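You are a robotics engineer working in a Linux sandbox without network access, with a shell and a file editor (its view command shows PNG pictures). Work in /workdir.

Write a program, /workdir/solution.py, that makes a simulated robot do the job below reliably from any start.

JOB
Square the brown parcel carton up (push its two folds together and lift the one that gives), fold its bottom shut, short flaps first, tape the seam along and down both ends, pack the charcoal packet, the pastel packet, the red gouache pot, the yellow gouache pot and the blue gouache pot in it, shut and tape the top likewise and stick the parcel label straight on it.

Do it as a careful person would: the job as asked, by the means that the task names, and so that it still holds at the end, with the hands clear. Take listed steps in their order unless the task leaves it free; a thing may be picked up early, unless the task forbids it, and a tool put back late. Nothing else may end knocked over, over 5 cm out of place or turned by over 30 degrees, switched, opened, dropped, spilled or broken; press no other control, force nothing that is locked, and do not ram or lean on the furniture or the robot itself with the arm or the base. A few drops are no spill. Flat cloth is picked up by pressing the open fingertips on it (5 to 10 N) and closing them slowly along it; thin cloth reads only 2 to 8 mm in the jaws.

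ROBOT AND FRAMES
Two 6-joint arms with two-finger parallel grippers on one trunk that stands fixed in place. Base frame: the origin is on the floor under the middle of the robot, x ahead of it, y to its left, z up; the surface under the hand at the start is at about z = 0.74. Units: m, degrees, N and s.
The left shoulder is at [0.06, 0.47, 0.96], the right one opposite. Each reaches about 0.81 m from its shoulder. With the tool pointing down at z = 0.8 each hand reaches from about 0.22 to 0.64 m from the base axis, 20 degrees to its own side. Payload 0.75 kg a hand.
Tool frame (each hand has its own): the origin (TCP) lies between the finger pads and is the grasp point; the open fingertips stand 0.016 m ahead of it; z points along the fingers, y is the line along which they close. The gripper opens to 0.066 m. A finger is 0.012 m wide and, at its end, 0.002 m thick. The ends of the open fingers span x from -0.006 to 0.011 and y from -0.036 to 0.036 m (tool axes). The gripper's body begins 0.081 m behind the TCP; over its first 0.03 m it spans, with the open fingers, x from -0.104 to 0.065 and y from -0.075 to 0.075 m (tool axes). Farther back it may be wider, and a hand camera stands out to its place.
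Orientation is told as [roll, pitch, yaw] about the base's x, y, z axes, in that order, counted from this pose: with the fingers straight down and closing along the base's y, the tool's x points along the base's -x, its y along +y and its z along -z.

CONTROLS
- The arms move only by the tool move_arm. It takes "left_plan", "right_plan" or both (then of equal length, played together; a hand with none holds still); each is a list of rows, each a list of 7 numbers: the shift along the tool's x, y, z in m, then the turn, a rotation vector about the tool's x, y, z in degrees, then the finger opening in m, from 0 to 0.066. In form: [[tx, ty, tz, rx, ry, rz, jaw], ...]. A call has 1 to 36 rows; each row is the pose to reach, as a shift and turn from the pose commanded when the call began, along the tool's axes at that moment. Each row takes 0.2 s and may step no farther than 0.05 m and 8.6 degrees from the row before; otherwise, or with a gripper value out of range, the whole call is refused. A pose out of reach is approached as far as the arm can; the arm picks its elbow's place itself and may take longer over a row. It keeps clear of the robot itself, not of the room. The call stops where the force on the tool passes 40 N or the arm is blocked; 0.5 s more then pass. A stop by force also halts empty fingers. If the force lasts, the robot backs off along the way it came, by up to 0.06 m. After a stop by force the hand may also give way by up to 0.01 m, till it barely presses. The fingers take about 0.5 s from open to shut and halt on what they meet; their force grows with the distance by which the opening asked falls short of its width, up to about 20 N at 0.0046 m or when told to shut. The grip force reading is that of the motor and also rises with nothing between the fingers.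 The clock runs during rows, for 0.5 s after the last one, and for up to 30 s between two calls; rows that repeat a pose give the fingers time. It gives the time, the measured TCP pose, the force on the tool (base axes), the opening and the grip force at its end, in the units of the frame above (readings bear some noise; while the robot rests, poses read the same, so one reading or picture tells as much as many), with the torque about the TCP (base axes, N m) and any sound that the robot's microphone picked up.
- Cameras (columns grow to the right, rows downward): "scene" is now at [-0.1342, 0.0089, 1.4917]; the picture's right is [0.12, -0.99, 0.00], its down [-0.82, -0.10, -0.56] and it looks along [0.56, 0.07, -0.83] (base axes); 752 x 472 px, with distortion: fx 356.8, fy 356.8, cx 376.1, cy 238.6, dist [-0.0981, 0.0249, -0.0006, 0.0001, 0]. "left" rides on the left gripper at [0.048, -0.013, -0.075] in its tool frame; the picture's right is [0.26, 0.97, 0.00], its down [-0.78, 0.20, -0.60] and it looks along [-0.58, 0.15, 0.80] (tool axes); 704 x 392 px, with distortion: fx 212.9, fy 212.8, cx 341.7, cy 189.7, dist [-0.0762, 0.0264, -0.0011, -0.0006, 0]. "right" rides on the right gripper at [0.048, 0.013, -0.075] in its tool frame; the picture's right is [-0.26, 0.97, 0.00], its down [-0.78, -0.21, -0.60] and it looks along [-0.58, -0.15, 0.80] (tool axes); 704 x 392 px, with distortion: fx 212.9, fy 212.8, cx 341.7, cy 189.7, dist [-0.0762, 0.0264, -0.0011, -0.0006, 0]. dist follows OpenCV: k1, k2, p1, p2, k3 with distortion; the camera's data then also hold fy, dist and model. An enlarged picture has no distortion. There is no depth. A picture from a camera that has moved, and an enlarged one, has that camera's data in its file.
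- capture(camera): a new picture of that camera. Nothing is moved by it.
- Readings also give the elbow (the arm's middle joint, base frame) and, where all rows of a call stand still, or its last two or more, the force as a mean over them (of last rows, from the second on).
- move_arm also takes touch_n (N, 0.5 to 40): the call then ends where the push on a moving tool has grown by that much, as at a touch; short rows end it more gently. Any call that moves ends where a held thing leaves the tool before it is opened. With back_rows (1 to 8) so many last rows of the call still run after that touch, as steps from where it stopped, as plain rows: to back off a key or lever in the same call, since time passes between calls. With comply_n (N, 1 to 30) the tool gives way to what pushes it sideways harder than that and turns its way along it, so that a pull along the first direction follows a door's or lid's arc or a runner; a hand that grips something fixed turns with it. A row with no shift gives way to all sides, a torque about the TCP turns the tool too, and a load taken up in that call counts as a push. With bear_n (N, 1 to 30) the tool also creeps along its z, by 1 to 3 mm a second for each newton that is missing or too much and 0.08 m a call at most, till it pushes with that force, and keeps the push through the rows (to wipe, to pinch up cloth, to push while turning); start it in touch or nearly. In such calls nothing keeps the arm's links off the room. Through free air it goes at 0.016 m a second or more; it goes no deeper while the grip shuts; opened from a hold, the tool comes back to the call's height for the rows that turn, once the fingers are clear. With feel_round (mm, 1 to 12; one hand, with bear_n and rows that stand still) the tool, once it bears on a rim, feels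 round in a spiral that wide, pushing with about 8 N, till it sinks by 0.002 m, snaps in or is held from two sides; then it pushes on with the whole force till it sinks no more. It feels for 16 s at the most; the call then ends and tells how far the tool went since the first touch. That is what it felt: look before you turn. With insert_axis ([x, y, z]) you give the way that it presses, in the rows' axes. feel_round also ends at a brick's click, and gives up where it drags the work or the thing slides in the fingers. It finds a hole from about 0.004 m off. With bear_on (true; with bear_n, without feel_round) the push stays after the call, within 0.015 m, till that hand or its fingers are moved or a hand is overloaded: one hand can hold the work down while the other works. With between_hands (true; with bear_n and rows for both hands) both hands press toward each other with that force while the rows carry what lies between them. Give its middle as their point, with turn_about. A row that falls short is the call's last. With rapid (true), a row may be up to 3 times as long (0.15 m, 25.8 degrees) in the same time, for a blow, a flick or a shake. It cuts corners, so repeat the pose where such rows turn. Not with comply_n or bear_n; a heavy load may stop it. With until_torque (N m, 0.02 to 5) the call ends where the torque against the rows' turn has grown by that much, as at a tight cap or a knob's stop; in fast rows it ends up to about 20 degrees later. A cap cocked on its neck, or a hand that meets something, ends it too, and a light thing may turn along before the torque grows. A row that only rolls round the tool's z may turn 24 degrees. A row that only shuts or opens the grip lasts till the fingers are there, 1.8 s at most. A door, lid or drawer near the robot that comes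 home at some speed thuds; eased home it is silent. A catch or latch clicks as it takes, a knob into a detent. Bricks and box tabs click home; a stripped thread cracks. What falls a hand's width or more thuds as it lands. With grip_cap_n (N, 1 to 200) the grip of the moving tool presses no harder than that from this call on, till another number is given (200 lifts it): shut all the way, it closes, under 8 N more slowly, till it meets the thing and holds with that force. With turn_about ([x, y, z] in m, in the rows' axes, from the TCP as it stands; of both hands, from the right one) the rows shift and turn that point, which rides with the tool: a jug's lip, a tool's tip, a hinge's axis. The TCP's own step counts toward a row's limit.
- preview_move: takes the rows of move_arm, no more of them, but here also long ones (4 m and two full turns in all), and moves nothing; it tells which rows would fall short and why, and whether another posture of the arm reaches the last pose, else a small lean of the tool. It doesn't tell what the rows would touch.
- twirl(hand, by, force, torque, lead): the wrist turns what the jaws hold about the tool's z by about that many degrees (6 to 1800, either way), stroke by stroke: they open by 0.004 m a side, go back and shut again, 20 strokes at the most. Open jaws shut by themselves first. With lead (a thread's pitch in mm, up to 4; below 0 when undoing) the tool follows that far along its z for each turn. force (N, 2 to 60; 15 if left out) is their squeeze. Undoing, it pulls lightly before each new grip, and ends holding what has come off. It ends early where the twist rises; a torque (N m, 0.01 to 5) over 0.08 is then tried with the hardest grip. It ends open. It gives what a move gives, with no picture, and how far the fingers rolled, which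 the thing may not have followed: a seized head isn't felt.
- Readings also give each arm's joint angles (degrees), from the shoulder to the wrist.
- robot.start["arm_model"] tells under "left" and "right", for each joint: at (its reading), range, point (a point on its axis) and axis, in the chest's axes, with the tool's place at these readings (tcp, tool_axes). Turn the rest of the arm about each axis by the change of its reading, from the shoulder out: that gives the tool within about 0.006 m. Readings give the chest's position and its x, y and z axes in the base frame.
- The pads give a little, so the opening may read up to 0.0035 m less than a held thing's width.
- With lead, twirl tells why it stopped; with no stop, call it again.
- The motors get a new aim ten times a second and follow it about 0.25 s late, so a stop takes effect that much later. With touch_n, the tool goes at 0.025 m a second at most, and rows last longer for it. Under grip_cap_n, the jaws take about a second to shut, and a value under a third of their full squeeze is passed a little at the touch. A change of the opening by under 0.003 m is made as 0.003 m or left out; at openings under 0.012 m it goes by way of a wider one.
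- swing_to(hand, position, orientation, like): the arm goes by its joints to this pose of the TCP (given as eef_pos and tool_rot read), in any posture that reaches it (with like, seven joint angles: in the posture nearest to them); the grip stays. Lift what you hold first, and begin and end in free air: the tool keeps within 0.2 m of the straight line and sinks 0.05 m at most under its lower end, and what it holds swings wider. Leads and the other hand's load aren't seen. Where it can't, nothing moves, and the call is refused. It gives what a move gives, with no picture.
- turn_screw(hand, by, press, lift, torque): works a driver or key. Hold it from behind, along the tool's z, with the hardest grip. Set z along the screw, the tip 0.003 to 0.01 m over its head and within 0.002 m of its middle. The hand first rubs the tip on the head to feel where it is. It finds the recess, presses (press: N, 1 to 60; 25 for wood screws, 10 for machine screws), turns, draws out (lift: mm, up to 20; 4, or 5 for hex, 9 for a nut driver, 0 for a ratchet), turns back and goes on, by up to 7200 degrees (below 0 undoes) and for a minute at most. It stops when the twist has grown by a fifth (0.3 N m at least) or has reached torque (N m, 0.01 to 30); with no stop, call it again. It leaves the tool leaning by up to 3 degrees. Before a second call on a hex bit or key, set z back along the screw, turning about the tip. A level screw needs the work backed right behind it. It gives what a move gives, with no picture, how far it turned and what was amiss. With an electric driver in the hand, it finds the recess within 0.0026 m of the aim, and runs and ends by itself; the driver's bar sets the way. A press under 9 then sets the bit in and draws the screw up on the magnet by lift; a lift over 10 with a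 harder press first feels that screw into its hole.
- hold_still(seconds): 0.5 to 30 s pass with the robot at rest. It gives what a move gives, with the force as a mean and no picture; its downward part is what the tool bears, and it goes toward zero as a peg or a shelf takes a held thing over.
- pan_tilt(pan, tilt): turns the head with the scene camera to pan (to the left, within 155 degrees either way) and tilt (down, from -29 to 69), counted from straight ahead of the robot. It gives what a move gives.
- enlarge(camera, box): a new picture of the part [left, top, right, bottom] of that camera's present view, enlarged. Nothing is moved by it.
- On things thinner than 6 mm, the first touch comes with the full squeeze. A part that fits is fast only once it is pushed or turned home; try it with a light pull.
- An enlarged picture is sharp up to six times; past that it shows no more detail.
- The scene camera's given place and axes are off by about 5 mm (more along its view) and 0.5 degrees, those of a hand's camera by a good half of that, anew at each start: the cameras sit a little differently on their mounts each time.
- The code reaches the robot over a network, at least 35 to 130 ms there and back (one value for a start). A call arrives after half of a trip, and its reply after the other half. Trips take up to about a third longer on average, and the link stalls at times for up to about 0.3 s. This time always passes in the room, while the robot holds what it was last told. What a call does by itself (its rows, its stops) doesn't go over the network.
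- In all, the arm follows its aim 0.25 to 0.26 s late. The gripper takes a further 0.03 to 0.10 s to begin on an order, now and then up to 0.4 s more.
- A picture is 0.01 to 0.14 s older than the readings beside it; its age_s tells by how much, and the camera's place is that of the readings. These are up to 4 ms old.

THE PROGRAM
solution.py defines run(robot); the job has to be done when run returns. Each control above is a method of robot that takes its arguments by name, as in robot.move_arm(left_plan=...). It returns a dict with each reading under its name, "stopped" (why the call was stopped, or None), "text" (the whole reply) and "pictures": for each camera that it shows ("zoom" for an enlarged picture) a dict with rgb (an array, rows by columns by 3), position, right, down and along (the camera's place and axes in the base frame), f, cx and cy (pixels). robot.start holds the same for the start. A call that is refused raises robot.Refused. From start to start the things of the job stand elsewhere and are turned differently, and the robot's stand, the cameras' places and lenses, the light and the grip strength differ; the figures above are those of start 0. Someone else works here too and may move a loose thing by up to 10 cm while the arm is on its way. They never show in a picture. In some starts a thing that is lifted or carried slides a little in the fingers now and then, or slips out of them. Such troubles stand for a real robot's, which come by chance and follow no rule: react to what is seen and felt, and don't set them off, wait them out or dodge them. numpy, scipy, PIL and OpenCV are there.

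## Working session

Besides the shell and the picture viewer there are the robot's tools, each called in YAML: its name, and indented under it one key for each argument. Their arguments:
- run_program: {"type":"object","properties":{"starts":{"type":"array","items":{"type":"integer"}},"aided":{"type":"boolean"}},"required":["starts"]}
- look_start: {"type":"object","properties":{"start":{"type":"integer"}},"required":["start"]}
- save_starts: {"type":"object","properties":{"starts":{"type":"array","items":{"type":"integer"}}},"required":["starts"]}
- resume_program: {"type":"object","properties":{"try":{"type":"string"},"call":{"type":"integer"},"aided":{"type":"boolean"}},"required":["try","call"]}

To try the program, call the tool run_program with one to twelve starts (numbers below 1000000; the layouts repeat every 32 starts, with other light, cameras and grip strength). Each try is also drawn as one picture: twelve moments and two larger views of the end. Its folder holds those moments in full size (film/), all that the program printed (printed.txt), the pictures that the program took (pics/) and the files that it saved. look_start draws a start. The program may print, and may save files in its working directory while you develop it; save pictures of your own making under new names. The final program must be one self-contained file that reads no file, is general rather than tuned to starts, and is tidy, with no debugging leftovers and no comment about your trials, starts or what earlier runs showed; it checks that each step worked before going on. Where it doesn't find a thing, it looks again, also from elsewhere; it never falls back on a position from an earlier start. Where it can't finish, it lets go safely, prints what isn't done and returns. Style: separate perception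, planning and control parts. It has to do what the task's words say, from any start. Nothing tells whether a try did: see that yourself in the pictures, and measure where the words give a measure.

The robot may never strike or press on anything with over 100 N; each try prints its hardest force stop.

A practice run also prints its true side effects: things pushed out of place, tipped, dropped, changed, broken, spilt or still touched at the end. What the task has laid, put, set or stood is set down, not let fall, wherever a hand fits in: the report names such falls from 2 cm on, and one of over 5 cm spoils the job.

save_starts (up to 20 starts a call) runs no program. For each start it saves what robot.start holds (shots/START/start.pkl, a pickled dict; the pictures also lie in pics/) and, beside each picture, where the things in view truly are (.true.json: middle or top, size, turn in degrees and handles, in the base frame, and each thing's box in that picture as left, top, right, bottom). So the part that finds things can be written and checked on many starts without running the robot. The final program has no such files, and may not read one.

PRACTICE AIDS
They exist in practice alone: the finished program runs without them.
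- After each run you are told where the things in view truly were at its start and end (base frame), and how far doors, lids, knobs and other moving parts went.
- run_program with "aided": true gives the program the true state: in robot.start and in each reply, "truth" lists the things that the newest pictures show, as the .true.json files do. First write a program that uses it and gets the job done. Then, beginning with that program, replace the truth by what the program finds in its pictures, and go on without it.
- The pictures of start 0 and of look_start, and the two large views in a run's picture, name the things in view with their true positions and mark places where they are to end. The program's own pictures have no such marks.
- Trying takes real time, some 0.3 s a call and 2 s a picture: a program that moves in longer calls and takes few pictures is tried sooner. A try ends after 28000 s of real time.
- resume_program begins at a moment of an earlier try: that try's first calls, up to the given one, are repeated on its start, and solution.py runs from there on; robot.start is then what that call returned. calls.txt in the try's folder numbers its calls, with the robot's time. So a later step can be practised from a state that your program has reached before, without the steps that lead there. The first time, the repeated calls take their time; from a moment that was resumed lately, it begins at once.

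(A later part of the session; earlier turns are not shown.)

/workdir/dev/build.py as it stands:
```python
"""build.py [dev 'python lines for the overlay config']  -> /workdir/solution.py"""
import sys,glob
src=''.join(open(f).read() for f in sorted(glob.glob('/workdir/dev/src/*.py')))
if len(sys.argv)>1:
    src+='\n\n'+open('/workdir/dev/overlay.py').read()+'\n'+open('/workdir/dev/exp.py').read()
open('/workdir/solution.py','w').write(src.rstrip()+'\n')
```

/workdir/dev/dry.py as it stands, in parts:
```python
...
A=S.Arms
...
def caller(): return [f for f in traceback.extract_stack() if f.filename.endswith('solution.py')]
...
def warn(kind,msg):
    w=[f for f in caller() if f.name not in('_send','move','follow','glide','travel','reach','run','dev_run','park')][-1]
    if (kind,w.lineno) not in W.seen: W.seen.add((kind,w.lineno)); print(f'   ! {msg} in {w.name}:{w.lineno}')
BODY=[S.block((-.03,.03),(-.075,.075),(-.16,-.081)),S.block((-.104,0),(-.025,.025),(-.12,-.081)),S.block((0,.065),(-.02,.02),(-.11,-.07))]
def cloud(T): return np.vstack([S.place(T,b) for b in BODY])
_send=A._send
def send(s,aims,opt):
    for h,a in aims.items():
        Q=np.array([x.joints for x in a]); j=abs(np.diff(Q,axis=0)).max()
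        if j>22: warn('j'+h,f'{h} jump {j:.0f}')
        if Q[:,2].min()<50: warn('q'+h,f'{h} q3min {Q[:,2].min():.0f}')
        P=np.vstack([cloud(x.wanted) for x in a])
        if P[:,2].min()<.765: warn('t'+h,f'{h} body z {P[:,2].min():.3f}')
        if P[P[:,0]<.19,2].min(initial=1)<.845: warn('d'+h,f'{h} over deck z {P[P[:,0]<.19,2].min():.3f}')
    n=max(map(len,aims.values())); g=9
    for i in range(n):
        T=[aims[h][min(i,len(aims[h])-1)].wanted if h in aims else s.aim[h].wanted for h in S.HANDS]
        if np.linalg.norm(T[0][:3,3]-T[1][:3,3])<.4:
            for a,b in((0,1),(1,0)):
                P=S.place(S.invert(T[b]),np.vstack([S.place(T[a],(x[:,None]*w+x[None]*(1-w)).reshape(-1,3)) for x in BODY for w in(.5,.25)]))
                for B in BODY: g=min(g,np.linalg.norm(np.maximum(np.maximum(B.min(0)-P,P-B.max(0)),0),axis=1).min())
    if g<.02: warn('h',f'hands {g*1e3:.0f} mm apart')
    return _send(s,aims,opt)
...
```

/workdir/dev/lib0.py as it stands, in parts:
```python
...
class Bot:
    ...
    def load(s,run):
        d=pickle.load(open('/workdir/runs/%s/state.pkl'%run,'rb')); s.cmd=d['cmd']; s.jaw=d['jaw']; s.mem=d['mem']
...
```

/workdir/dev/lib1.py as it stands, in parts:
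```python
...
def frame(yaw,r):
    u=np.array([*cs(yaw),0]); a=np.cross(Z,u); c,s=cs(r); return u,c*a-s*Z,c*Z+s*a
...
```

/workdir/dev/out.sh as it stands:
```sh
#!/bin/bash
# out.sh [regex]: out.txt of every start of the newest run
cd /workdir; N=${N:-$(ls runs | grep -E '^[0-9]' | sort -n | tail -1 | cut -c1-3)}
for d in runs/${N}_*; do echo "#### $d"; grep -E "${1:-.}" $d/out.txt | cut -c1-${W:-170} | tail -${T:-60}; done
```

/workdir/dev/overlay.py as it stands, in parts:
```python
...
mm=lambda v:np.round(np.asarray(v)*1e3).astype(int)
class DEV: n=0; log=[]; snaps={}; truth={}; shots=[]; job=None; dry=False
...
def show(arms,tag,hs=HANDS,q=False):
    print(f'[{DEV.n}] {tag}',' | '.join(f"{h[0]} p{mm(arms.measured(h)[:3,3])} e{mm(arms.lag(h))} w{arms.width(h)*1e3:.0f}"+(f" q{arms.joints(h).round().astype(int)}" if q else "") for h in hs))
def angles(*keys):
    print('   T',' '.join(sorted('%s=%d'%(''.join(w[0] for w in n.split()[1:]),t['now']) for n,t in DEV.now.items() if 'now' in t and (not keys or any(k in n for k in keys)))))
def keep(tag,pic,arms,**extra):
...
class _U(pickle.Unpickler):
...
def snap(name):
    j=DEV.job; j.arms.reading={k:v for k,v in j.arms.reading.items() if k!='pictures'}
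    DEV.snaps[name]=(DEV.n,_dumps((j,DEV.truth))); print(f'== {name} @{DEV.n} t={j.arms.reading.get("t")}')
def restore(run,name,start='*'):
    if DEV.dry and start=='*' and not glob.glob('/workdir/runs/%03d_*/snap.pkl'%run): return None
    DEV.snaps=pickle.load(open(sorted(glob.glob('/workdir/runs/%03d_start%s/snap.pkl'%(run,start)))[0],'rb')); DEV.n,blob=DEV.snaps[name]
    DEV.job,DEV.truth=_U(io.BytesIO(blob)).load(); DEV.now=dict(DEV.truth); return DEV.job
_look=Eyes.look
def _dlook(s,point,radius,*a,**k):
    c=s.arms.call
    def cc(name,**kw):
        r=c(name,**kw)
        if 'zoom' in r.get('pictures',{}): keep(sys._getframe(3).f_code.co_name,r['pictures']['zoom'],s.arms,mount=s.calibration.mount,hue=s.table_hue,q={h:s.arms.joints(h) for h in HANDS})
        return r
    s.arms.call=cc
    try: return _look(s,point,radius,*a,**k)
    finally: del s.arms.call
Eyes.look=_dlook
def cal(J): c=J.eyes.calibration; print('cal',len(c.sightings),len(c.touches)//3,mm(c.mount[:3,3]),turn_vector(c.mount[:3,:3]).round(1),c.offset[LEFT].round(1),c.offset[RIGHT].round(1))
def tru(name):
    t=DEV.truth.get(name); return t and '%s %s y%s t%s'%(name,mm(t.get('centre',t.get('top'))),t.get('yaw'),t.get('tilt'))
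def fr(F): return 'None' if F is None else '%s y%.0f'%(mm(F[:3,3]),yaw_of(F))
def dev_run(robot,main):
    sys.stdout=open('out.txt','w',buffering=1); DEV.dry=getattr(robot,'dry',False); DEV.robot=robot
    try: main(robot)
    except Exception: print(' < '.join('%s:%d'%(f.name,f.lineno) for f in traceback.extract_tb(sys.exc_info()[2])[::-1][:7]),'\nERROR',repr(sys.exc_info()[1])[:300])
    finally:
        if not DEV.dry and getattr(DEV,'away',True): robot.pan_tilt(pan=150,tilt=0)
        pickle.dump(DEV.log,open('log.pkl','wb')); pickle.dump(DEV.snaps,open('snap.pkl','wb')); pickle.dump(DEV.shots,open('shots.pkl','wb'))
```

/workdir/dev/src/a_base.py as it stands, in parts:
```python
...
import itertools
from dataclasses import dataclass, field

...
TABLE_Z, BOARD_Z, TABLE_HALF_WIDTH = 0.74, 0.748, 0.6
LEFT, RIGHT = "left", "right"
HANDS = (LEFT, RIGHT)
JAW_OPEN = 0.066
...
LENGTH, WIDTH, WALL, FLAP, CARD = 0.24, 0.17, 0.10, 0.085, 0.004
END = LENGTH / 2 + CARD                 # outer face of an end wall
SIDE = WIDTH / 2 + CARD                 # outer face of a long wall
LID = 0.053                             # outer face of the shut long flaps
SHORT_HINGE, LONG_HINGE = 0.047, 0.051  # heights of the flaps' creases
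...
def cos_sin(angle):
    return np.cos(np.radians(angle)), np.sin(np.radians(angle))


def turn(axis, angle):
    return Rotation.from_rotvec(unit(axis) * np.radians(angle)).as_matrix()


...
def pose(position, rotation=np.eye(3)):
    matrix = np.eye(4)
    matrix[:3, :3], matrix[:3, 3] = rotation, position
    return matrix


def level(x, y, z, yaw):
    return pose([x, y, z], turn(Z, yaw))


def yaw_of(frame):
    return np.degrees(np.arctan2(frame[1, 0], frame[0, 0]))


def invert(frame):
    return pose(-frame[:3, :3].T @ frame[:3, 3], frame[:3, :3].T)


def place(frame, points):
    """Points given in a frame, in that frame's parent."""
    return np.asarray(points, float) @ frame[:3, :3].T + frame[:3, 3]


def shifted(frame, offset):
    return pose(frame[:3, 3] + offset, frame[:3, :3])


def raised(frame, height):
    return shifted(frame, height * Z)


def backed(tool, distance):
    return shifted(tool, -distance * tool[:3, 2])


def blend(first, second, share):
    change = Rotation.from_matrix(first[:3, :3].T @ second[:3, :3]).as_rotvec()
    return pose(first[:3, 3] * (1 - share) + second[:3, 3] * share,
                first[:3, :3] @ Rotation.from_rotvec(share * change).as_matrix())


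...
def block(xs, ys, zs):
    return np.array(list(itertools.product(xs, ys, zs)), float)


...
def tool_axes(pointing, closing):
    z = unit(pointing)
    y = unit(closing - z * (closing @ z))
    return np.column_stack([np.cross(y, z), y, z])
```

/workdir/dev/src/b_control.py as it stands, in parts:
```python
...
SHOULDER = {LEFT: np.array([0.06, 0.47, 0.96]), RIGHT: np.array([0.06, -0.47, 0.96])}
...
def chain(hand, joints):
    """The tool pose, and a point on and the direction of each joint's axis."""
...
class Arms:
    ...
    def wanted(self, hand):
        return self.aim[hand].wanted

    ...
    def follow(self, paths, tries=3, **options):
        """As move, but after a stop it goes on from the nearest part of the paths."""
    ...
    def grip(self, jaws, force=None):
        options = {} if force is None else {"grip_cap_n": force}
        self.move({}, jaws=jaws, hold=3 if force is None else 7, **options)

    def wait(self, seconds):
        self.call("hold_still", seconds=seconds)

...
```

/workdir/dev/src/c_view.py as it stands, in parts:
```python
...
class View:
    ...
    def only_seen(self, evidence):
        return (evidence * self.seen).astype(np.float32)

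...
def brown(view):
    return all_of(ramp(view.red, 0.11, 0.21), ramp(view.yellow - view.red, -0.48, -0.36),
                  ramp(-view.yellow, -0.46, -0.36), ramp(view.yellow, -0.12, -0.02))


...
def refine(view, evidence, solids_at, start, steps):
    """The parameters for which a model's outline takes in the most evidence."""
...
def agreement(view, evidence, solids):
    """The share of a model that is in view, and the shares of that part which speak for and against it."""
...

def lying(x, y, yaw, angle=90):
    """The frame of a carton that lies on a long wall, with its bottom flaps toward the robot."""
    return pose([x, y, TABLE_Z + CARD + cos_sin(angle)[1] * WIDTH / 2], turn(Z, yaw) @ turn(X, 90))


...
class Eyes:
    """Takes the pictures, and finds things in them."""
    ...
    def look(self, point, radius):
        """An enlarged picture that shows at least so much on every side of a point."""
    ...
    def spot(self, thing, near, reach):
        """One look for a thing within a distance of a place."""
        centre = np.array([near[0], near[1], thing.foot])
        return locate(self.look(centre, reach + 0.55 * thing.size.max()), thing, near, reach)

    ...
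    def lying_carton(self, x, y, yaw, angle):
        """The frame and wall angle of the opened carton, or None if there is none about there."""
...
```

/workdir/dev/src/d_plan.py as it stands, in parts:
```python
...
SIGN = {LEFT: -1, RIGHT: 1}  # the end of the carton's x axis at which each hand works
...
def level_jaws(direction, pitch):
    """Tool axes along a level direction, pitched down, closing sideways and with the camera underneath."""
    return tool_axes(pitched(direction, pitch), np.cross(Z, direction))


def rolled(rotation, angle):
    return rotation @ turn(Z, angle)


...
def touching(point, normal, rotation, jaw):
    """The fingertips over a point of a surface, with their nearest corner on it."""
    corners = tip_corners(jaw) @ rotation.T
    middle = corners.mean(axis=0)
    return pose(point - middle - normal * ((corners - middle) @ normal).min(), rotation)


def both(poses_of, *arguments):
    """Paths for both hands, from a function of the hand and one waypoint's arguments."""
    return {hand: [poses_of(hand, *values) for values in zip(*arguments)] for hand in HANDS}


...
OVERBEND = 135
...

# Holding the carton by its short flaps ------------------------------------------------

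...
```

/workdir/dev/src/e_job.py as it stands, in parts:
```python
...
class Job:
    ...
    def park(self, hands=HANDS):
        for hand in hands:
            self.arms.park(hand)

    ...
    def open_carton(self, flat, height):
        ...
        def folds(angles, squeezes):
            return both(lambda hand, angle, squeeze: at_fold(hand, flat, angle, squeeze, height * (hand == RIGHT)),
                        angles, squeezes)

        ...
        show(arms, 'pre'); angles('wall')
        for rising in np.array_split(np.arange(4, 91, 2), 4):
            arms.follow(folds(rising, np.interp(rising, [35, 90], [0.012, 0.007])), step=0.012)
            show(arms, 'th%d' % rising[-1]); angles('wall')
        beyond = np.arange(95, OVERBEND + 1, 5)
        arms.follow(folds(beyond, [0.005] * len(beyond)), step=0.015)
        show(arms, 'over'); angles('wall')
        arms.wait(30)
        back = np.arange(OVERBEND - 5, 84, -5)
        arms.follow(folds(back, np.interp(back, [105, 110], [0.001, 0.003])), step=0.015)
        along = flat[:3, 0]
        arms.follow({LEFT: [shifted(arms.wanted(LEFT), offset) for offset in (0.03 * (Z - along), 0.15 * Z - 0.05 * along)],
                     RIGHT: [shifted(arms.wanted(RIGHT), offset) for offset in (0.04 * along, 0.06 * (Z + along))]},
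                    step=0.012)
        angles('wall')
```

View /workdir/start0/pics/000_scene.png

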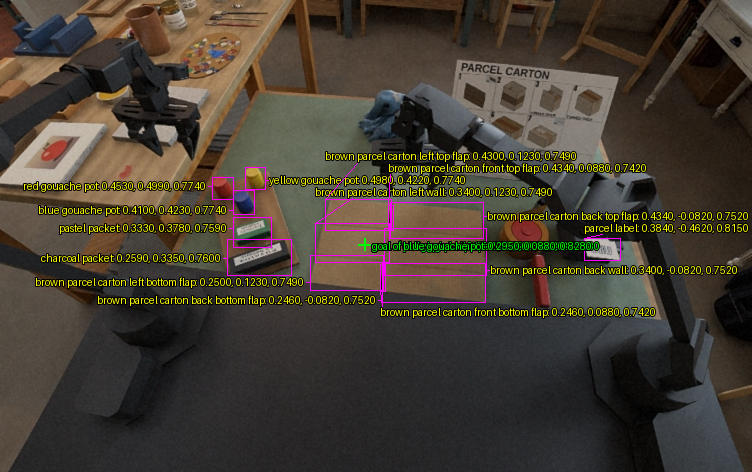

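```bash
cd /workdir && ls runs | tail -8; ls runs/046_start1; N=046 T=14 dev/out.sh; python3 - <<'E'
import pickle
L=pickle.load(open('runs/046_start5/log.pkl','rb'))
for t in L[-2][3]['truth']: print({k:v for k,v in t.items() if k!='box'})
E
tail -45 runs/023_start3/solution.py
```

```text
044_start9
045_start1
045_start5
045_start6
045_start9
046_start1
046_start5
046_start6
calls.txt
film
film.png
log.pkl
out.txt
pics
printed.txt
shots.pkl
snap.pkl
solution.py
#### runs/046_start1
[84] th24 l p[483 234 759] e[ 2 10 -3] w66 | r p[ 494 -146  832] e[  8 -16  -6] w66
   T bw=163 lw=16
[85] th46 l p[483 237 759] e[ 2  9 -6] w66 | r p[ 494 -114  896] e[  8 -12   2] w66
   T bw=135 lw=44
[86] th68 l p[482 239 765] e[ 2  4 -2] w66 | r p[492 -60 939] e[ 6 -5  8] w66
   T bw=107 lw=72
[87] th90 l p[480 241 766] e[ 0  0 -3] w66 | r p[489   4 951] e[ 4 -3  7] w66
   T bw=84 lw=95
[88] over l p[483 180 924] e[ 3  6 -6] w66 | r p[493 -13 950] e[ 7 -8  0] w66
   T bw=45 lw=135
   T bw=101 lw=78
cal 32 2 [3 1 0] [-0.  -0.1 -0.4] [ 0.9  0.2 -0.1 -2.6  0.4 -0.4] [ 1.6  0.3 -0.4 -3.4 -0.1 -0.2]
('[485 -14 827] y-90', np.float64(78.77673533189054)) carton [485   1 742] y-89.0 t0 carton back wall [485 -33 912] yNone tNone
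== open @92 t=199.8
#### runs/046_start5
[79] th24 l p[487 237 758] e[ 3 14 -4] w66 | r p[ 489 -150  831] e[  9 -17  -7] w66
   T bw=178 lw=2
[80] th46 l p[488 236 759] e[ 3 10 -6] w66 | r p[ 488 -113  898] e[  8 -10   4] w66
   T bw=133 lw=46
[81] th68 l p[487 238 767] e[ 2  5 -1] w66 | r p[487 -59 939] e[ 5 -3  8] w66
   T bw=106 lw=73
[82] th90 l p[485 241 768] e[ 0  2 -1] w66 | r p[485   3 950] e[ 2 -2  6] w66
   T bw=84 lw=95
[83] over l p[485 177 926] e[ 2  6 -4] w66 | r p[486 -10 951] e[ 3 -3  1] w66
   T bw=45 lw=135
   T bw=108 lw=71
cal 32 2 [ 0 -4 -6] [-0.   0.3  0.2] [ 1.6 -0.1  0.3 -3.  -2.8 -0.6] [-0.9 -0.  -0.1  1.5 -0.1 -1. ]
('[477  88 824] y-91', np.float64(70.97803378338045)) carton [472 115 742] y-90.0 t0 carton back wall [472  62 907] yNone tNone
== open @87 t=203.4
#### runs/046_start6
[86] th24 l p[474 233 759] e[ 3 12 -3] w66 | r p[ 482 -145  835] e[  5 -12  -3] w66
   T bw=157 lw=22
[87] th46 l p[473 235 759] e[ 3 10 -6] w66 | r p[ 483 -114  898] e[ 7 -9  4] w66
   T bw=133 lw=46
[88] th68 l p[473 237 766] e[ 2  5 -2] w66 | r p[480 -61 939] e[ 4 -4  7] w65
   T bw=107 lw=72
[89] th90 l p[471 239 768] e[1 2 0] w66 | r p[477   3 950] e[ 2 -1  6] w65
   T bw=83 lw=96
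[90] over l p[472 175 925] e[ 1  5 -5] w66 | r p[479 -12 952] e[ 3 -3  2] w66
   T bw=45 lw=135
   T bw=108 lw=71
cal 32 2 [3 7 3] [-0.1 -0.4 -0.4] [-0.8  0.1  0.  -0.3  3.  -1.3] [ 1.5  0.   0.1 -1.2 -1.5  2.2]
('[467  86 825] y-90', np.float64(71.48401618393828)) carton [472 105 742] y-90.0 t0 carton back wall [472  51 907] yNone tNone
== open @94 t=202.0
{'name': 'charcoal packet', 'centre': [0.528, 0.525, 0.76], 'size': [0.14, 0.045, 0.024], 'yaw': -59.0, 'tilt': 0, 'foot_top_z': [0.748, 0.772]}
{'name': 'brown parcel carton inside', 'top': [0.427, 0.115, 0.828], 'size': [0.228, 0.158], 'yaw': -90.0}
{'name': 'pastel packet', 'centre': [0.456, 0.481, 0.759], 'size': [0.085, 0.045, 0.022], 'yaw': -59.0, 'tilt': 0, 'foot_top_z': [0.748, 0.77]}
{'name': 'red gouache pot', 'centre': [0.338, 0.357, 0.774], 'size': [0.042, 0.042, 0.052], 'yaw': -59.0, 'tilt': 0, 'foot_top_z': [0.748, 0.8]}
{'name': 'yellow gouache pot', 'centre': [0.291, 0.434, 0.774], 'size': [0.042, 0.042, 0.052], 'yaw': -59.0, 'tilt': 0, 'foot_top_z': [0.748, 0.8]}
{'name': 'blue gouache pot', 'centre': [0.379, 0.434, 0.774], 'size': [0.042, 0.042, 0.052], 'yaw': -59.0, 'tilt': 0, 'foot_top_z': [0.748, 0.8]}
{'name': 'parcel label', 'centre': [0.418, -0.401, 0.815], 'size': [0.076, 0.114, 0.0], 'yaw': -92.0, 'tilt': 0, 'foot_top_z': [0.814, 0.816]}
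{'name': 'brown parcel carton left wall', 'centre': [0.472, 0.21, 0.825], 'moves': 'turns', 'axis': [-1.0, 0.0, 0.0], 'pivot': [0.472, 0.182, 0.905], 'now': 71.8, 'shut_open': [90.0, 0.0]}
{'name': 'brown parcel carton left top flap', 'centre': [0.562, 0.21, 0.825], 'handles': [[0.597, 0.21, 0.825]], 'moves': 'turns', 'axis': [0.0, 0.31, -0.95], 'pivot': [0.519, 0.21, 0.825], 'now': 0.0, 'shut_open': [90.0, 0.0]}
{'name': 'brown parcel carton left bottom flap', 'centre': [0.382, 0.211, 0.825], 'handles': [[0.348, 0.202, 0.851]], 'moves': 'turns', 'axis': [0.0, -0.31, 0.95], 'pivot': [0.426, 0.21, 0.825], 'now': 0.0, 'shut_open': [90.0, 0.0]}
{'name': 'brown parcel carton back wall', 'centre': [0.472, 0.062, 0.907], 'moves': 'turns', 'axis': [-1.0, 0.0, 0.0], 'pivot': [0.471, -0.058, 0.905], 'now': 108.2, 'shut_open': [90.0, 0.0]}
{'name': 'brown parcel carton back top flap', 'centre': [0.566, 0.062, 0.907], 'handles': [[0.6, 0.062, 0.907]], 'moves': 'turns', 'axis': [0.0, 1.0, 0.0], 'pivot': [0.522, 0.062, 0.907], 'now': 0.0, 'shut_open': [90.0, 0.0]}
{'name': 'brown parcel carton back bottom flap', 'centre': [0.378, 0.062, 0.907], 'handles': [[0.343, 0.024, 0.907]], 'moves': 'turns', 'axis': [0.0, -1.0, 0.0], 'pivot': [0.421, 0.062, 0.907], 'now': 0.0, 'shut_open': [90.0, 0.0]}
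{'name': 'brown parcel carton right bottom flap', 'centre': [0.381, -0.033, 0.824], 'handles': [[0.347, -0.024, 0.798]], 'moves': 'turns', 'axis': [0.0, 0.31, -0.95], 'pivot': [0.425, -0.033, 0.824], 'now': -0.0, 'shut_open': [90.0, 0.0]}
{'name': 'parcel goods board', 'centre': [0.421, 0.46, 0.744], 'size': [0.17, 0.33, 0.008], 'yaw': -59.0, 'tilt': 0, 'foot_top_z': [0.74, 0.748]}
{'name': 'brown parcel carton front top flap', 'centre': [0.566, 0.115, 0.742], 'handles': [[0.601, 0.114, 0.742]], 'moves': 'turns', 'axis': [0.0, -1.0, 0.0], 'pivot': [0.523, 0.115, 0.742], 'now': 0.1, 'shut_open': [90.0, 0.0]}
import sys; sys.path.insert(0,'/workdir/dev')
from lib1 import *
def main(b):
    c,u,a=box(b); y0=yawof(u); e0,dw,bend=15,.03,10; g=np.array([.35,0,.876]); m=np.array([.45,0.02,.93])
    b.go(left=shift(b.want['left'],[-.1,.05,.03]),right=shift(b.want['right'],[-.1,-.05,.03]))
    W0=[grab(c+.04*Z,*frame(y0,0),e0,dw,0,.09),grab(c,*frame(y0,0),e0,dw,0,.06),grab(c,*frame(y0,0),e0,dw)]
    W1=[grab(c+.05*Z,*frame(y0,0),e0,dw),grab(m,*frame(-90,0),e0,dw,bend),grab((m+g)/2+.025*Z,*frame(-90,45),e0,dw,bend),grab(g+.03*Z,*frame(-90,90),e0,dw,bend)]
    W2=[grab(g,*frame(-90,90),e0,dw,bend)]
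    start2(b,W0+W1+W2); mv(b,W0[1:],jaw=dict(left=.05,right=.05)); b.show('at')
    b.go(jaw=dict(left=0,right=0),hold=6,grip_cap_n=8); b.show('pinch')
    mv(b,W1,step=.02,turn=4,hold=2); b.show('up'); tr(b,keys=K); b.zoom('scene',[230,60,510,320])
    mv(b,W2,step=.012); b.show('down'); tr(b,keys=K)
    b.go(jaw=dict(left=.05,right=.05),hold=3); mv(b,[grab(g,*frame(-90,90),e0,dw,bend,.05)]); b.zoom('scene',[230,60,510,320]); tr(b)
    c,u,a=box(b); y0=yawof(u); g=np.array([.35,-.03,.877]); print(c,y0)
    W0=[grab(c,*frame(y0,90),-15,0,0,.06),grab(c,*frame(y0,90),-15,0)]
    W1=[grab(c+.02*Z,*frame(y0,90),-15,0),grab(g+.02*Z,*frame(-45,90),-15,0),grab(g-.001*Z,*frame(-45,90),-15,0)]
    mv(b,W0); b.go(jaw=dict(left=0,right=0),hold=6); mv(b,W1,step=.015,turn=4); b.show('turned')
    b.go(jaw=dict(left=.05,right=.05),hold=3); mv(b,[grab(g,*frame(-45,90),-15,0,0,.06)]); b.zoom('scene',[230,60,510,320]); tr(b)
def run(robot): run_safe(robot,main,(22,31))
```

```bash
cd /workdir && grep -n "def grab" -A12 dev/lib1.py | head -30; tail -22 runs/027_start3/solution.py; tail -32 runs/041_start3/solution.py; cat runs/041_start3/out.txt | cut -c1-200 | head -40
```

```text
126:def grab(c,u,a,w,e,dw,bend=0,back=0,depth=.062):
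127-    """pinch both short bottom flaps, bent outward by bend"""
128-    o=[]
129-    for s in(-1,1):
130-        f=-cs(bend)[0]*a+cs(bend)[1]*s*u; z=-cs(e)[0]*f-cs(e)[1]*w
131-        o.append(pose(c-.047*a+s*.122*u+depth*f+dw*w-back*z,axes(z,y=np.cross(w,-f))))
132-    return o
133-def box(b):
134-    T=b.truth(); l,r=(np.array(T['carton %s wall'%s]['centre']) for s in('left','right')); u=unit((r-l)*[1,1,0])
135-    return (l+r)/2,u,np.cross(Z,u)
136-def yawof(u): return np.degrees(np.arctan2(u[1],u[0]))
137-KF=['wall','carton','flap']
138-def touch(P,n,R,jaw):
from lib1 import *
def main(b):
    c,u,a=box(b); H=c+.051*Z; b.mem['box']=(c,u,a); KF=['bottom flap','carton']
    RL=aim(unit(u-.25*a),52)
    def long(phi,r=.055,deep=0): return [onflap(H+.087*a-.02*u,-a,phi,r,RL,0,deep),onflap(H-.087*a+.02*u,a,phi,r,aim(a,55),.04,deep)]
    up=lambda W,h:[shift(T,h*Z) for T in W]
    W=[up(long(-25),.07),long(-25)]+[long(p) for p in range(-10,91,10)]
    mv(b,[up([b.want['left'],b.want['right']],.05)],jaw=dict(left=0,right=.04))
    start2(b,W); mv(b,W[1:2]); tr(b,keys=KF)
    for ps in(range(-10,51,10),range(60,91,10)):
        assert not mv(b,[long(p) for p in ps])['stopped']; b.show('s%d'%ps[-1]); tr(b,keys=KF)
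    mv(b,[long(90,deep=.006)]); b.show('deep'); tr(b,keys=KF)
    b.zoom('scene',[230,60,510,320])
    R=aim(u,52); P=H+.002*Z
    b.go(left=[touch(P-.06*u+.03*a-.002*Z,Z,R,0),touch(P-.06*u-.002*Z,Z,R,0)],step=.012); tr(b,keys=KF)
    b.go(jaw=dict(left=.06),hold=3); b.go(left=touch(P-.06*u-.008*Z,Z,R,0)); b.show('astride'); tr(b,keys=KF)
    b.go(right=shift(b.want['right'],.06*Z)); tr(b,keys=KF)
    G=pose([.353,-.305,.769],rot(Z,6)); b.mem['gun']=G; T=G@gunH(25)
    start(b,'right',[shift(T,.17*Z),T]); b.go(right=shift(T,.05*Z),jaw=dict(right=.05)); b.go(right=T,step=.015); b.zoom('scene',[230,60,510,320])
    b.go(jaw=dict(right=0),hold=5,grip_cap_n=200); b.show('grip',['right'])
    b.go(right=[shift(T,.03*Z),shift(G@gunH(40),.08*Z),shift(G@gunH(40),.2*Z)],step=.02); b.zoom('scene',[300,60,600,320]); gt(b); tr(b,keys=KF)
def run(robot): run_safe(robot,main,(26,70))
import sys; sys.path.insert(0,'/workdir/dev')
from lib1 import *
def main(b):
    c,u,a=box(b); top=c+.053*Z; GH=b.mem['GH']
    g=lambda x,z,h:useG(top+x*u+z*Z,-u,h,GH)
    def run(*seq):
        for w in seq:
            r=b.go(right=g(*w),step=.006,turn=3,hold=1); rep(b,str(w)); assert not r['stopped']
    b.go(right=g(.15,-.07,120))
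    run((.13,-.07,120),(.122,-.07,120),(.122,-.055,120),(.122,-.04,120),(.122,-.025,118),(.122,-.01,115),(.122,.002,112),(.122,.013,110),(.12,.003,108),(.105,.003,105),(.09,.003,100),(.075,.003,100))
    b.zoom('scene',[320,100,520,260])
    run((.075,.02,100),(.075,.04,100),(.075,.07,100),(.15,.07,100))
    b.zoom('scene',[320,100,520,260])
    L=b.want['left']; b.go(left=shift(L,.05*Z),step=.01); R=aim(u,45); P=top-.124*u-.025*Z
    b.go(left=[touch(P-.03*u+.08*Z,-u,R,.06),touch(P-.03*u,-u,R,.06)],jaw=dict(left=.06)); b.go(left=touch(P+.06*u,-u,R,.06),step=.008); b.go(left=[touch(P+.04*u,-u,R,.06),touch(P+.04*u+.09*Z,-u,R,.06)])
    b.cap('scene'); c,u,a=box(b); top=c+.053*Z
    R=aim(unit(u-1.5*a),42); P=top+.055*a-.02*u
    b.go(left=[touch(P+.05*Z,Z,R,.04),touch(P-.014*Z,Z,R,.04)],step=.015,jaw=dict(left=.04))
    b.go(right=[g(0,.06,70),g(-.10,.04,35)])
    run((-.10,.003,35),(-.12,.003,30),(-.136,.003,28),(-.137,-.006,25),(-.124,-.01,25),(-.124,-.025,25),(-.124,-.04,25),(-.124,-.055,25),(-.124,-.07,25),(-.124,-.07,32),(-.124,-.07,39),(-.124,-.07,46),(-.124,-.07,53),(-.17,-.06,53))
    b.go(right=[g(-.17,.05,80),g(0,.08,100),g(.17,.05,100)])
    b.zoom('scene',[280,140,500,320])
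def run(robot): run_safe(robot,main,(40,112))
114 (0.13, -0.07, 120) roller [138  -2 -72] h 119 e [ 5 -2 -1] box [356 -42 876] -37 q3 68  
115 (0.122, -0.07, 120) roller [137   1 -73] h 118 e [ 9 -2  0] box [356 -42 876] -37 q3 70  
116 (0.122, -0.055, 120) roller [138  -1 -61] h 117 e [ 8 -2 -1] box [356 -42 876] -37 q3 68  
117 (0.122, -0.04, 120) roller [139  -2 -48] h 117 e [ 8 -2 -1] box [356 -42 876] -37 q3 65 rip 
118 (0.122, -0.025, 118) roller [137  -2 -31] h 115 e [ 8 -3 -1] box [356 -42 876] -37 q3 64 rip 
119 (0.122, -0.01, 115) roller [138  -3 -17] h 112 e [ 7 -2  0] box [356 -42 876] -37 q3 63  
120 (0.122, 0.002, 112) roller [134   0   2] h 110 e [ 5 -3  4] box [356 -42 876] -37 q3 62  
121 (0.122, 0.013, 110) roller [126   0  12] h 109 e [1 0 2] box [356 -42 876] -37 q3 59  
122 (0.12, 0.003, 108) roller [126   0   9] h 107 e [ 2 -3 10] box [356 -42 876] -37 q3 64 rip 
123 (0.105, 0.003, 105) roller [102   0  10] h 106 e [-1 -1  8] box [356 -42 876] -37 q3 67 rip 
124 (0.09, 0.003, 100) roller [88 -1 11] h 101 e [ 0 -1  9] box [356 -42 876] -37 q3 71  
125 (0.075, 0.003, 100) roller [72 -2 11] h 101 e [-1 -1  9] box [356 -42 876] -37 q3 73 rip 
127 (0.075, 0.02, 100) roller [76 -3 20] h 100 e [0 0 3] box [356 -42 876] -37 q3 69  
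128 (0.075, 0.04, 100) roller [76 -3 40] h 100 e [0 0 3] box [356 -42 876] -37 q3 64  
129 (0.075, 0.07, 100) roller [76 -3 70] h 100 e [-1  0  3] box [356 -42 876] -37 q3 55  
130 (0.15, 0.07, 100) roller [151  -3  70] h 100 e [-1  0  3] box [356 -42 876] -37 q3 41 snap 
139 (-0.1, 0.003, 35) roller [-80  -3  12] h 33 e [ 1  0 10] box [406 -74 876] -39 q3 55 rip 
140 (-0.12, 0.003, 30) roller [-99  -4  13] h 28 e [ 3  0 11] box [406 -74 876] -39 q3 44 rip 
141 (-0.136, 0.003, 28) roller [-117   -3   12] h 26 e [ 3  0 10] box [406 -74 876] -39 q3 35  
142 (-0.137, -0.006, 25) roller [-116   -1   13] h 22 e [ 1 -1 15] box [406 -74 876] -39 q3 35  
143 (-0.124, -0.01, 25) roller [-102   -3   13] h 21 e [ 0  0 16] box [406 -74 876] -39 q3 42  
144 (-0.124, -0.025, 25) roller [-93  -3  12] h 16 e [ 1  0 17] box [406 -74 876] -39 q3 45 rip 
145 (-0.124, -0.04, 25) roller [-89  -2  13] h 13 e [ 1  1 23] box [406 -74 876] -39 q3 46  
146 (-0.124, -0.055, 25) roller [-82   0  14] h 9 e [ 2  3 24] box [405 -76 876] -39 q3 48  
147 (-0.124, -0.07, 25) roller [-79  -1  13] h 5 e [ 1  3 25] box [403 -77 876] -39 q3 49  
148 (-0.124, -0.07, 32) roller [-74  -3  14] h 12 e [-1  1 29] box [404 -76 876] -39 q3 54  
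149 (-0.124, -0.07, 39) roller [-64  -4  12] h 19 e [ 2  0 33] box [404 -76 876] -39 q3 60  
150 (-0.124, -0.07, 46) roller [-57  -2  13] h 25 e [ 2  0 38] box [406 -74 876] -39 q3 64  
151 (-0.124, -0.07, 53) roller [-50  -3  11] h 32 e [ 3  1 43] box [406 -74 876] -39 q3 68  
152 (-0.17, -0.06, 53) roller [-86  -5  12] h 31 e [10  4 29] box [405 -75 876] -39 q3 56  
```

```bash
cd /workdir && python3 - <<'E'
import re
p='dev/src/d_plan.py'; s=open(p).read()
i=s.index('# Holding the carton by its short flaps')
s=s[:i]+'''# Moving the carton --------------------------------------------------------------------

FOLDING_PLACE = np.array([0.36, 0.0, -90.0])
TAPING_PLACE = np.array([0.35, -0.075, -28.0])
BOTTOM_UP_Z, UPRIGHT_Z = TABLE_Z + LONG_HINGE + FLAP, TABLE_Z + LID


def standing(spot, height):
    return level(spot[0], spot[1], height, spot[2])


def round_short_flap(hand, carton, angle=90.0, bend=0.0, back=0.0):
    """The jaws round the free edge of a short flap, which is bent outward; the walls are at the given angle."""
    wall = np.array([*cos_sin(angle), 0.0])
    outward = SIGN[hand] * np.cross(wall, Z)
    flap = turn(wall, SIGN[hand] * bend) @ Z
    point = SIGN[hand] * LENGTH / 2 * X + CARD / 2 * outward + 0.03 * wall + SHORT_HINGE * Z + 0.062 * flap
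    cos, sin = cos_sin(15)
    return backed(carton @ pose(point, tool_axes(-cos * flap - sin * wall, np.cross(flap, wall))), back)


def at_end_wall(hand, carton, gap, pitch=70.0, height=0.015):
    """The open fingertips side by side, a gap away from an end wall."""
    outward = SIGN[hand] * X
    return carton @ touching((END + gap) * outward + height * Z, outward, level_jaws(-outward, pitch), JAW_OPEN)


# Folding ------------------------------------------------------------------------------

PUSHING_JAW = 0.04


def on_flap(hinge, inward, angle, rotation, jaw, depth=0.0, radius=0.05):
    """Fingertips on the outer face of a flap that is folded in by an angle, in the carton's frame."""
    cos, sin = cos_sin(angle)
    normal = sin * Z - cos * inward
    return touching(hinge + radius * (sin * inward + cos * Z) + (CARD / 2 - depth) * normal, normal, rotation, jaw)


def on_short_flap(hand, carton, angle):
    """The hands' cameras face each other, for that is their slimmer side."""
    inward = -SIGN[hand] * X
    rotation = rolled(level_jaws(inward, np.interp(angle, [60, 150], [65, 88])), 180)
    return carton @ on_flap(SHORT_HINGE * Z - (END - CARD / 2) * inward, inward, angle, rotation, PUSHING_JAW)


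def on_long_flap(hand, carton, angle, depth=0.0):
    """The left hand has the far flap, and reaches it along the seam."""
    inward = SIGN[hand] * Y
    rotation, jaw = ((level_jaws(X - 0.25 * Y, 52), 0.0) if hand == LEFT else (level_jaws(Y, 55), PUSHING_JAW))
    hinge = LONG_HINGE * Z - (SIDE - CARD / 2) * inward
    return carton @ on_flap(hinge, inward, angle, rotation, jaw, depth, 0.055)


def astride_seam(carton, depth, across=0.0):
    """The left fingertips over the seam, near its near end."""
    return carton @ touching(np.array([-0.06, across, LID - depth]), Z, level_jaws(X, 52), 0.0)


def beside_seam(carton, depth):
    """The left fingertips on the far flap, out of the tape gun's way."""
    return carton @ touching(np.array([-0.02, 0.055, LID - depth]), Z, level_jaws(X - 1.5 * Y, 42), PUSHING_JAW)
'''
open(p,'w').write(s)

p='dev/src/c_view.py'; s=open(p).read()
s=s.replace('''def lying(x, y, yaw, angle=90):''','''def carton_solids(frame, short=(0, 0), long=(0, 0)):
    """The standing carton, down to the table, with its upper flaps folded in by the given angles."""
    solids = [block((-END, END), (-SIDE, SIDE), (TABLE_Z - frame[2, 3], LONG_HINGE))]
    for angles, axis, reach, half, height in ((short, X, END, SIDE - 0.006, SHORT_HINGE), (long, Y, SIDE, END - 0.004, LONG_HINGE)):
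        for side, angle in zip((-1, 1), angles):
            cos, sin = cos_sin(angle)
            axes = np.column_stack([cos * Z - sin * side * axis, np.cross(Z, axis), sin * Z + cos * side * axis])
            hinge = side * (reach - CARD / 2) * axis + height * Z
            solids.append(place(pose(hinge, axes), block((0, FLAP), (-half, half), (-CARD / 2, CARD / 2))))
    return [place(frame, corners) for corners in solids]


def lying(x, y, yaw, angle=90):''')
s+='''
    def standing_carton(self, near, short, long):
        """The frame of the standing carton, whose flaps are at about the given angles, or None."""
        view = self.look(near[:3, 3], 0.27)
        evidence = view.only_seen(brown(view))

        def solids(guess):
            return carton_solids(level(*guess[:2], near[2, 3], guess[2]), guess[3:5], guess[5:])

        found = np.r_[near[:2, 3], yaw_of(near), short, short, long, long]
        found = refine(view, evidence, solids, found, [0.03, 0.03, 8, 0, 0, 0, 0])
        found = refine(view, evidence, solids, found, [0.005, 0.005, 2, 6, 6, 6, 6])
        shown, for_it, _ = agreement(view, evidence, solids(found))
        print('   seen', mm(found[:2]), found[2:].round(0), round(shown, 2), round(for_it, 2), '| true', truebox())
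        return level(*found[:2], near[2, 3], found[2]) if shown > 0.3 and for_it > 0.8 else None
'''
open(p,'w').write(s)

p='dev/src/e_job.py'; s=open(p).read()
s+='''
    def stand_up(self, carton, angle):
        """Takes the lying carton by its short bottom flaps, squares it and stands it on its top flaps."""
        arms = self.arms
        goal = standing(FOLDING_PLACE, BOTTOM_UP_Z)
        square = lying(*carton[:2, 3], yaw_of(carton))
        lifted = pose([0.45, 0.02, 0.93], goal[:3, :3] @ turn(X, 90))
        frames = [raised(square, 0.05), lifted, raised(blend(lifted, goal, 0.5), 0.025), raised(goal, 0.03)]
        approach = both(round_short_flap, [raised(carton, 0.05), carton, carton], [angle] * 3, [0] * 3, [0.08, 0.05, 0])
        carrying = both(round_short_flap, frames, [90] * 4, [0, 10, 10, 10])
        arms.grip({hand: 0.055 for hand in HANDS})
        self.reach({hand: approach[hand] + carrying[hand] for hand in HANDS})
        arms.follow(approach, step=0.02)
        arms.grip({hand: 0.0 for hand in HANDS}, 8)
        show(arms, 'pinch'); angles('wall', 'bottom')
        arms.follow(both(round_short_flap, [raised(square, 0.01)]), angle=3)
        show(arms, 'squared'); angles('wall')
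        arms.follow(carrying, step=0.02, angle=4)
        show(arms, 'up'); angles('wall')
        arms.follow(both(round_short_flap, [goal], [90], [10]), step=0.012)
        show(arms, 'down'); angles('wall')
        arms.grip({hand: PUSHING_JAW for hand in HANDS})
        arms.follow(both(round_short_flap, [goal], [90], [10], [0.06]))
        angles()
        self.carton = goal

    def carry(self, spot, lift):
        """Squeezes the carton between the hands and takes it to another place."""
        arms, carton = self.arms, self.carton
        goal = standing(spot, carton[2, 3])
        frames = [raised(blend(carton, goal, share), lift) for share in np.linspace(0, 1, 7)] + [goal]
        approach = both(at_end_wall, [raised(carton, 0.1), carton], [0.03, 0.02])
        carrying = both(at_end_wall, [carton] + frames, [-0.007] * 9)
        arms.grip({hand: JAW_OPEN for hand in HANDS})
        self.reach({hand: approach[hand] + carrying[hand] for hand in HANDS})
        arms.follow(approach)
        arms.follow({hand: path[0] for hand, path in carrying.items()}, step=0.008, hold=1)
        show(arms, 'squeezed'); angles('wall')
        arms.follow(carrying, step=0.015, angle=3)
        show(arms, 'carried', q=True); angles('wall')
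        arms.follow(both(at_end_wall, [goal, raised(goal, 0.1)], [0.015, 0.02]))
        self.carton = goal

    # Folding --------------------------------------------------------------------------

    def fold_short_flaps(self, start, most, seconds):
        """Bends the short flaps in well beyond level, for them to stay about level."""
        arms, carton = self.arms, self.carton
        inward = np.linspace(start - 20, most, 20)
        paths = both(on_short_flap, [raised(carton, 0.06)] + [carton] * 20, np.r_[inward[0], inward])
        arms.grip({hand: PUSHING_JAW for hand in HANDS})
        self.reach(paths)
        arms.follow(paths, step=0.015)
        show(arms, 'short', q=True); angles('bottom', 'wall')
        arms.wait(seconds)
        arms.follow(both(on_short_flap, [carton] * 6 + [raised(carton, 0.06)], np.r_[np.linspace(most, 60, 6), 60]))
        angles('bottom', 'wall')

    def fold_long_flaps(self, start):
        """Folds the long flaps shut, and leaves the left hand holding both down."""
        arms, carton = self.arms, self.carton
        inward = np.linspace(start - 22, 90, 12)
        paths = both(on_long_flap, [raised(carton, 0.07)] + [carton] * 12, np.r_[inward[0], inward])
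        arms.grip({LEFT: 0.0, RIGHT: PUSHING_JAW})
        self.reach(paths)
        arms.follow(paths, step=0.015)
        arms.follow(both(on_long_flap, [carton], [90], [0.006]))
        show(arms, 'long', q=True); angles('bottom', 'wall')
        arms.follow({LEFT: [astride_seam(carton, 0.002, 0.03), astride_seam(carton, 0.002)]}, step=0.012)
        arms.grip({LEFT: 0.06})
        arms.follow({LEFT: astride_seam(carton, 0.008)})
        arms.follow({RIGHT: raised(arms.wanted(RIGHT), 0.08)})
        show(arms, 'astride'); angles('bottom')
'''
s=s.replace("back = np.arange(OVERBEND - 5, 84, -5)\n        arms.follow(folds(back, np.interp(back, [105, 110], [0.001, 0.003])), step=0.015)","back = np.arange(OVERBEND - 5, 84, -5)\n        arms.follow(folds(back, np.interp(back, [90, 110], [0.002, 0.007])), step=0.015)")
open(p,'w').write(s)

p='dev/overlay.py'; s=open(p).read()
s=s.replace("        if not DEV.dry and getattr(DEV,'away',True): robot.pan_tilt(pan=150,tilt=0)\n","")
i=s.index('def restore'); j=s.index('_look=Eyes.look')
s=s[:i]+'''def restore(run,name,start='*'):
    C=[]
    for f in sorted(glob.glob('/workdir/runs/%03d_start%s/snap.pkl'%(run,start))):
        S=pickle.load(open(f,'rb'))
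        if name not in S: continue
        j,t=_U(io.BytesIO(S[name][1])).load(); r=j.arms.reading; r0=DEV.robot.start
        C.append((sum(np.abs(np.subtract(r[h+'_joint angles'],r0[h+'_joint angles'])).sum() for h in HANDS)+abs(r['t']-r0['t']),len(C),S,j,t,f))
    d,_,DEV.snaps,DEV.job,DEV.truth,f=min(C); DEV.n=DEV.snaps[name][0]; DEV.now=dict(DEV.truth); print('restored',f[14:-9],name,round(d,1)); return DEV.job
def truebox():
    T=DEV.now
    try:
        W={k:np.array(T['carton %s wall'%k]['centre']) for k in('left','right') if 'carton %s wall'%k in T}
        if len(W)==2:
            c=(W['left']+W['right'])/2; u=W['right']-W['left']; return '%s y%.0f'%(mm(c),np.degrees(np.arctan2(u[1],u[0])))
        t=T['carton inside']; return 'in %s y%s'%(mm(t['top']),t['yaw'])
    except KeyError: return None
'''+s[j:]
s=s.replace("'%s=%d'%(''.join(w[0] for w in n.split()[1:]),t['now'])","'%s=%d'%(''.join(w[0] for w in n.split()[1:3]),t['now'])")
open(p,'w').write(s)
E
cat > dev/exp.py <<'E'
def main(robot):
    J=restore(46,'open'); A=J.arms
    J.park(); c=J.carton
    c,ang=J.eyes.lying_carton(*c[:2,3],yaw_of(c),80); print(fr(c),ang)
    J.stand_up(c,ang); snap('up')
    J.park(); J.carton=J.eyes.standing_carton(J.carton,0,0)
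    J.fold_short_flaps(0,170,10); snap('short')
    J.park(); J.carton=J.eyes.standing_carton(J.carton,90,0)
    J.carry(TAPING_PLACE,.008); snap('carried')
    J.park(); J.carton=J.eyes.standing_carton(J.carton,90,0)
    J.fold_long_flaps(0); snap('long')
    J.park([RIGHT]); J.carton=J.eyes.standing_carton(J.carton,90,90)
def run(robot): dev_run(robot,main)
E
python3 dev/build.py dev && python3 dev/dry.py
```

```text
   ! left over deck z 0.833 in stand_up:1270
   ! right over deck z 0.832 in stand_up:1270
== up @109 t=202.0
== short @118 t=202.0
_aims_along:367 < move:397 < follow:406 < carry:1298 < main:1415 < dev_run:1402 
ERROR Trouble('the right hand cannot reach [ 0.48 -0.15  1.01]')
 t 110
```

```bash
cd /workdir && python3 - <<'E'
p='dev/src/c_view.py'; s=open(p).read()
i=s.index('def carton_solids'); j=s.index('def lying(x')
s=s[:i]+'''@dataclass(frozen=True)
class Carton:
    """The standing carton, and by how much its upper flaps are folded in."""
    frame: np.ndarray
    short: tuple = (0.0, 0.0)
    long: tuple = (0.0, 0.0)

    def solids(self):
        solids = [block((-END, END), (-SIDE, SIDE), (TABLE_Z - self.frame[2, 3], LONG_HINGE))]
        for angles, axis, reach, half, height in ((self.short, X, END, SIDE - 0.006, SHORT_HINGE),
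                                                  (self.long, Y, SIDE, END - 0.004, LONG_HINGE)):
            for side, angle in zip((-1, 1), angles):
                cos, sin = cos_sin(angle)
                axes = np.column_stack([cos * Z - sin * side * axis, np.cross(Z, axis), sin * Z + cos * side * axis])
                hinge = side * (reach - CARD / 2) * axis + height * Z
                solids.append(place(pose(hinge, axes), block((0, FLAP), (-half, half), (-CARD / 2, CARD / 2))))
        return [place(self.frame, corners) for corners in solids]


'''+s[j:]
i=s.index('    def standing_carton')
s=s[:i]+'''    def standing_carton(self, expected):
        """The standing carton as it is seen, or None if there is none like the expected one about there."""
        view = self.look(expected.frame[:3, 3], 0.27)
        evidence = view.only_seen(brown(view))

        def carton(guess):
            return Carton(level(*guess[:2], expected.frame[2, 3], guess[2]), tuple(guess[3:5]), tuple(guess[5:]))

        found = np.r_[expected.frame[:2, 3], yaw_of(expected.frame), expected.short, expected.long]
        for steps in ([0.03, 0.03, 8, 0, 0, 0, 0], [0.005, 0.005, 2, 6, 6, 6, 6]):
            found = refine(view, evidence, lambda guess: carton(guess).solids(), found, steps)
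        shown, for_it, _ = agreement(view, evidence, carton(found).solids())
        print('   seen', mm(found[:2]), found[2:].round(0), round(shown, 2), round(for_it, 2), '| true', truebox())
        return carton(found) if shown > 0.3 and for_it > 0.8 else None
'''
open(p,'w').write(s)
p='dev/src/a_base.py'; s=open(p).read()
s=s.replace('from dataclasses import dataclass, field','from dataclasses import dataclass, field, replace')
open(p,'w').write(s)

p='dev/src/d_plan.py'; s=open(p).read()
s=s.replace("+ 0.03 * wall + SHORT_HINGE","+ 0.04 * wall + SHORT_HINGE").replace("cos, sin = cos_sin(15)\n","cos, sin = cos_sin(20)\n").replace("FOLDING_PLACE = np.array([0.36,","FOLDING_PLACE = np.array([0.35,")
s=s.replace('''# Folding ---''','''def leaving_end_wall(hand, carton):
    """Off the end wall, and round the flaps toward the hand's own shoulder."""
    aside = carton[:3, 1] * np.sign((SHOULDER[hand] - carton[:3, 3]) @ carton[:3, 1])
    clear = raised(at_end_wall(hand, carton, 0.03), 0.04)
    return [at_end_wall(hand, carton, 0.015), clear, shifted(clear, 0.1 * aside + 0.06 * Z)]


# Folding ---''')
open(p,'w').write(s)

p='dev/src/e_job.py'; s=open(p).read()
s=s.replace("[raised(carton, 0.05), carton, carton], [angle] * 3, [0] * 3, [0.08, 0.05, 0])","[raised(carton, 0.06), carton, carton], [angle] * 3, [0] * 3, [0.065, 0.05, 0])")
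s=s.replace("        angles()\n        self.carton = goal","        angles()\n        self.carton = Carton(goal)")
s=s.replace("arms, carton = self.arms, self.carton\n","arms, carton = self.arms, self.carton.frame\n")
s=s.replace("""        arms.follow(carrying, step=0.015, angle=3)
""","""        self.carton, held = None, self.carton
        arms.follow(carrying, step=0.015, angle=3)
        self.carton = replace(held, frame=goal)
""")
s=s.replace("""        arms.follow(both(at_end_wall, [goal, raised(goal, 0.1)], [0.015, 0.02]))
        self.carton = goal
""","""        arms.follow({hand: leaving_end_wall(hand, goal) for hand in HANDS})
""")
s=s.replace("""        show(arms, 'short', q=True)""","""        self.carton = replace(self.carton, short=(90, 90))
        show(arms, 'short', q=True)""")
s=s.replace("""        show(arms, 'long', q=True)""","""        self.carton = replace(self.carton, long=(90, 90))
        show(arms, 'long', q=True)""")
open(p,'w').write(s)

p='dev/dry.py'; s=open(p).read()
s=s.replace("    n=max(map(len,aims.values())); g=9","""    C=getattr(S.DEV.job,'carton',None)
    if isinstance(C,S.Carton) and any(f.name=='glide' for f in caller()):
        for h,a in aims.items():
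            g=min(gap(arm_cloud(h,x.joints,s.jaw[h]),C.solids()) for x in a[1:])
            if g<.02: warn('c'+h,f'{h} glides {g*1e3:.0f} mm from carton')
    n=max(map(len,aims.values())); g=9""")
s=s.replace("_send=A._send","""def dense(B): return np.vstack([(B[:,None]*w+B[None]*(1-w)).reshape(-1,3) for w in(.5,.25,.1)])
HC=np.vstack([dense(b) for b in BODY])
def arm_cloud(h,q,w):
    T,p,_=S.chain(h,q); F=np.array([[x,sd*(w/2+.012),z] for x in(-.008,.012) for sd in(-1,1) for z in np.arange(-.08,.017,.016)])
    L=np.vstack([np.linspace(a,b,12) for a,b in((p[2],p[4]),(p[4],S.backed(T,.15)[:3,3]))])
    out=[S.place(T,HC),S.place(T,F),L-.03*S.Z]
    if h=='right' and s_load(h): out+=[S.place(T@S.invert(S.DEV.job.grip),dense(b[::3])-[0,0,S.GUN_Z]) for b in S.GUN_BULK]
    return np.vstack(out)
def s_load(h): return getattr(S.DEV.job,'grip',None) is not None
def gap(P,solids):
    g=9
    for B in solids:
        E=np.array([B[4]-B[0],B[2]-B[0],B[1]-B[0]]); n=np.linalg.norm(E,axis=1); L=(P-B[0])@(E/n[:,None]).T
        g=min(g,np.linalg.norm(np.maximum(np.maximum(-L,L-n),0),axis=1).min())
    return g
_send=A._send""")
s=s.replace("w=[f for f in caller() if f.name not in(","w=[f for f in caller() if f.name not in('hover','look_again',").replace("in {w.name}:{w.lineno}')","in {w.name}:{w.lineno} {w.line[:60]}')")
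open(p,'w').write(s)
E
sed -i 's/standing_carton(J.carton,[0-9]*,[0-9]*)/standing_carton(J.carton)/' dev/exp.py; python3 dev/build.py dev && python3 dev/dry.py
```

```text
   ! left q3min 47 in stand_up:1294 arms.follow(both(round_short_flap, [goal], [90], [10], [0.06
   ! right q3min 47 in stand_up:1294 arms.follow(both(round_short_flap, [goal], [90], [10], [0.06
== up @109 t=202.0
   ! left q3min 47 in main:1429 J.park(); J.carton=J.eyes.standing_carton(J.carton)
   ! right q3min 47 in main:1429 J.park(); J.carton=J.eyes.standing_carton(J.carton)
== short @118 t=202.0
   ! right q3min 31 in carry:1314 arms.follow({hand: leaving_end_wall(hand, goal) for hand in 
== carried @129 t=202.0
   ! left glides 17 mm from carton in main:1433 J.park(); J.carton=J.eyes.standing_carton(J.carton)
   ! hands 2 mm apart in fold_long_flaps:1339 arms.follow(paths, step=0.015)
   ! hands 2 mm apart in fold_long_flaps:1340 arms.follow(both(on_long_flap, [carton], [90], [0.006]))
   ! hands 2 mm apart in fold_long_flaps:1343 arms.follow({LEFT: [astride_seam(carton, 0.002, 0.03), astri
   ! hands 10 mm apart in grip:415 self.move({}, jaws=jaws, hold=3 if force is None else 7, **o
   ! hands 10 mm apart in fold_long_flaps:1345 arms.follow({LEFT: astride_seam(carton, 0.008)})
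   ! hands 10 mm apart in fold_long_flaps:1346 arms.follow({RIGHT: raised(arms.wanted(RIGHT), 0.08)})
== long @141 t=202.0
 t 142
```

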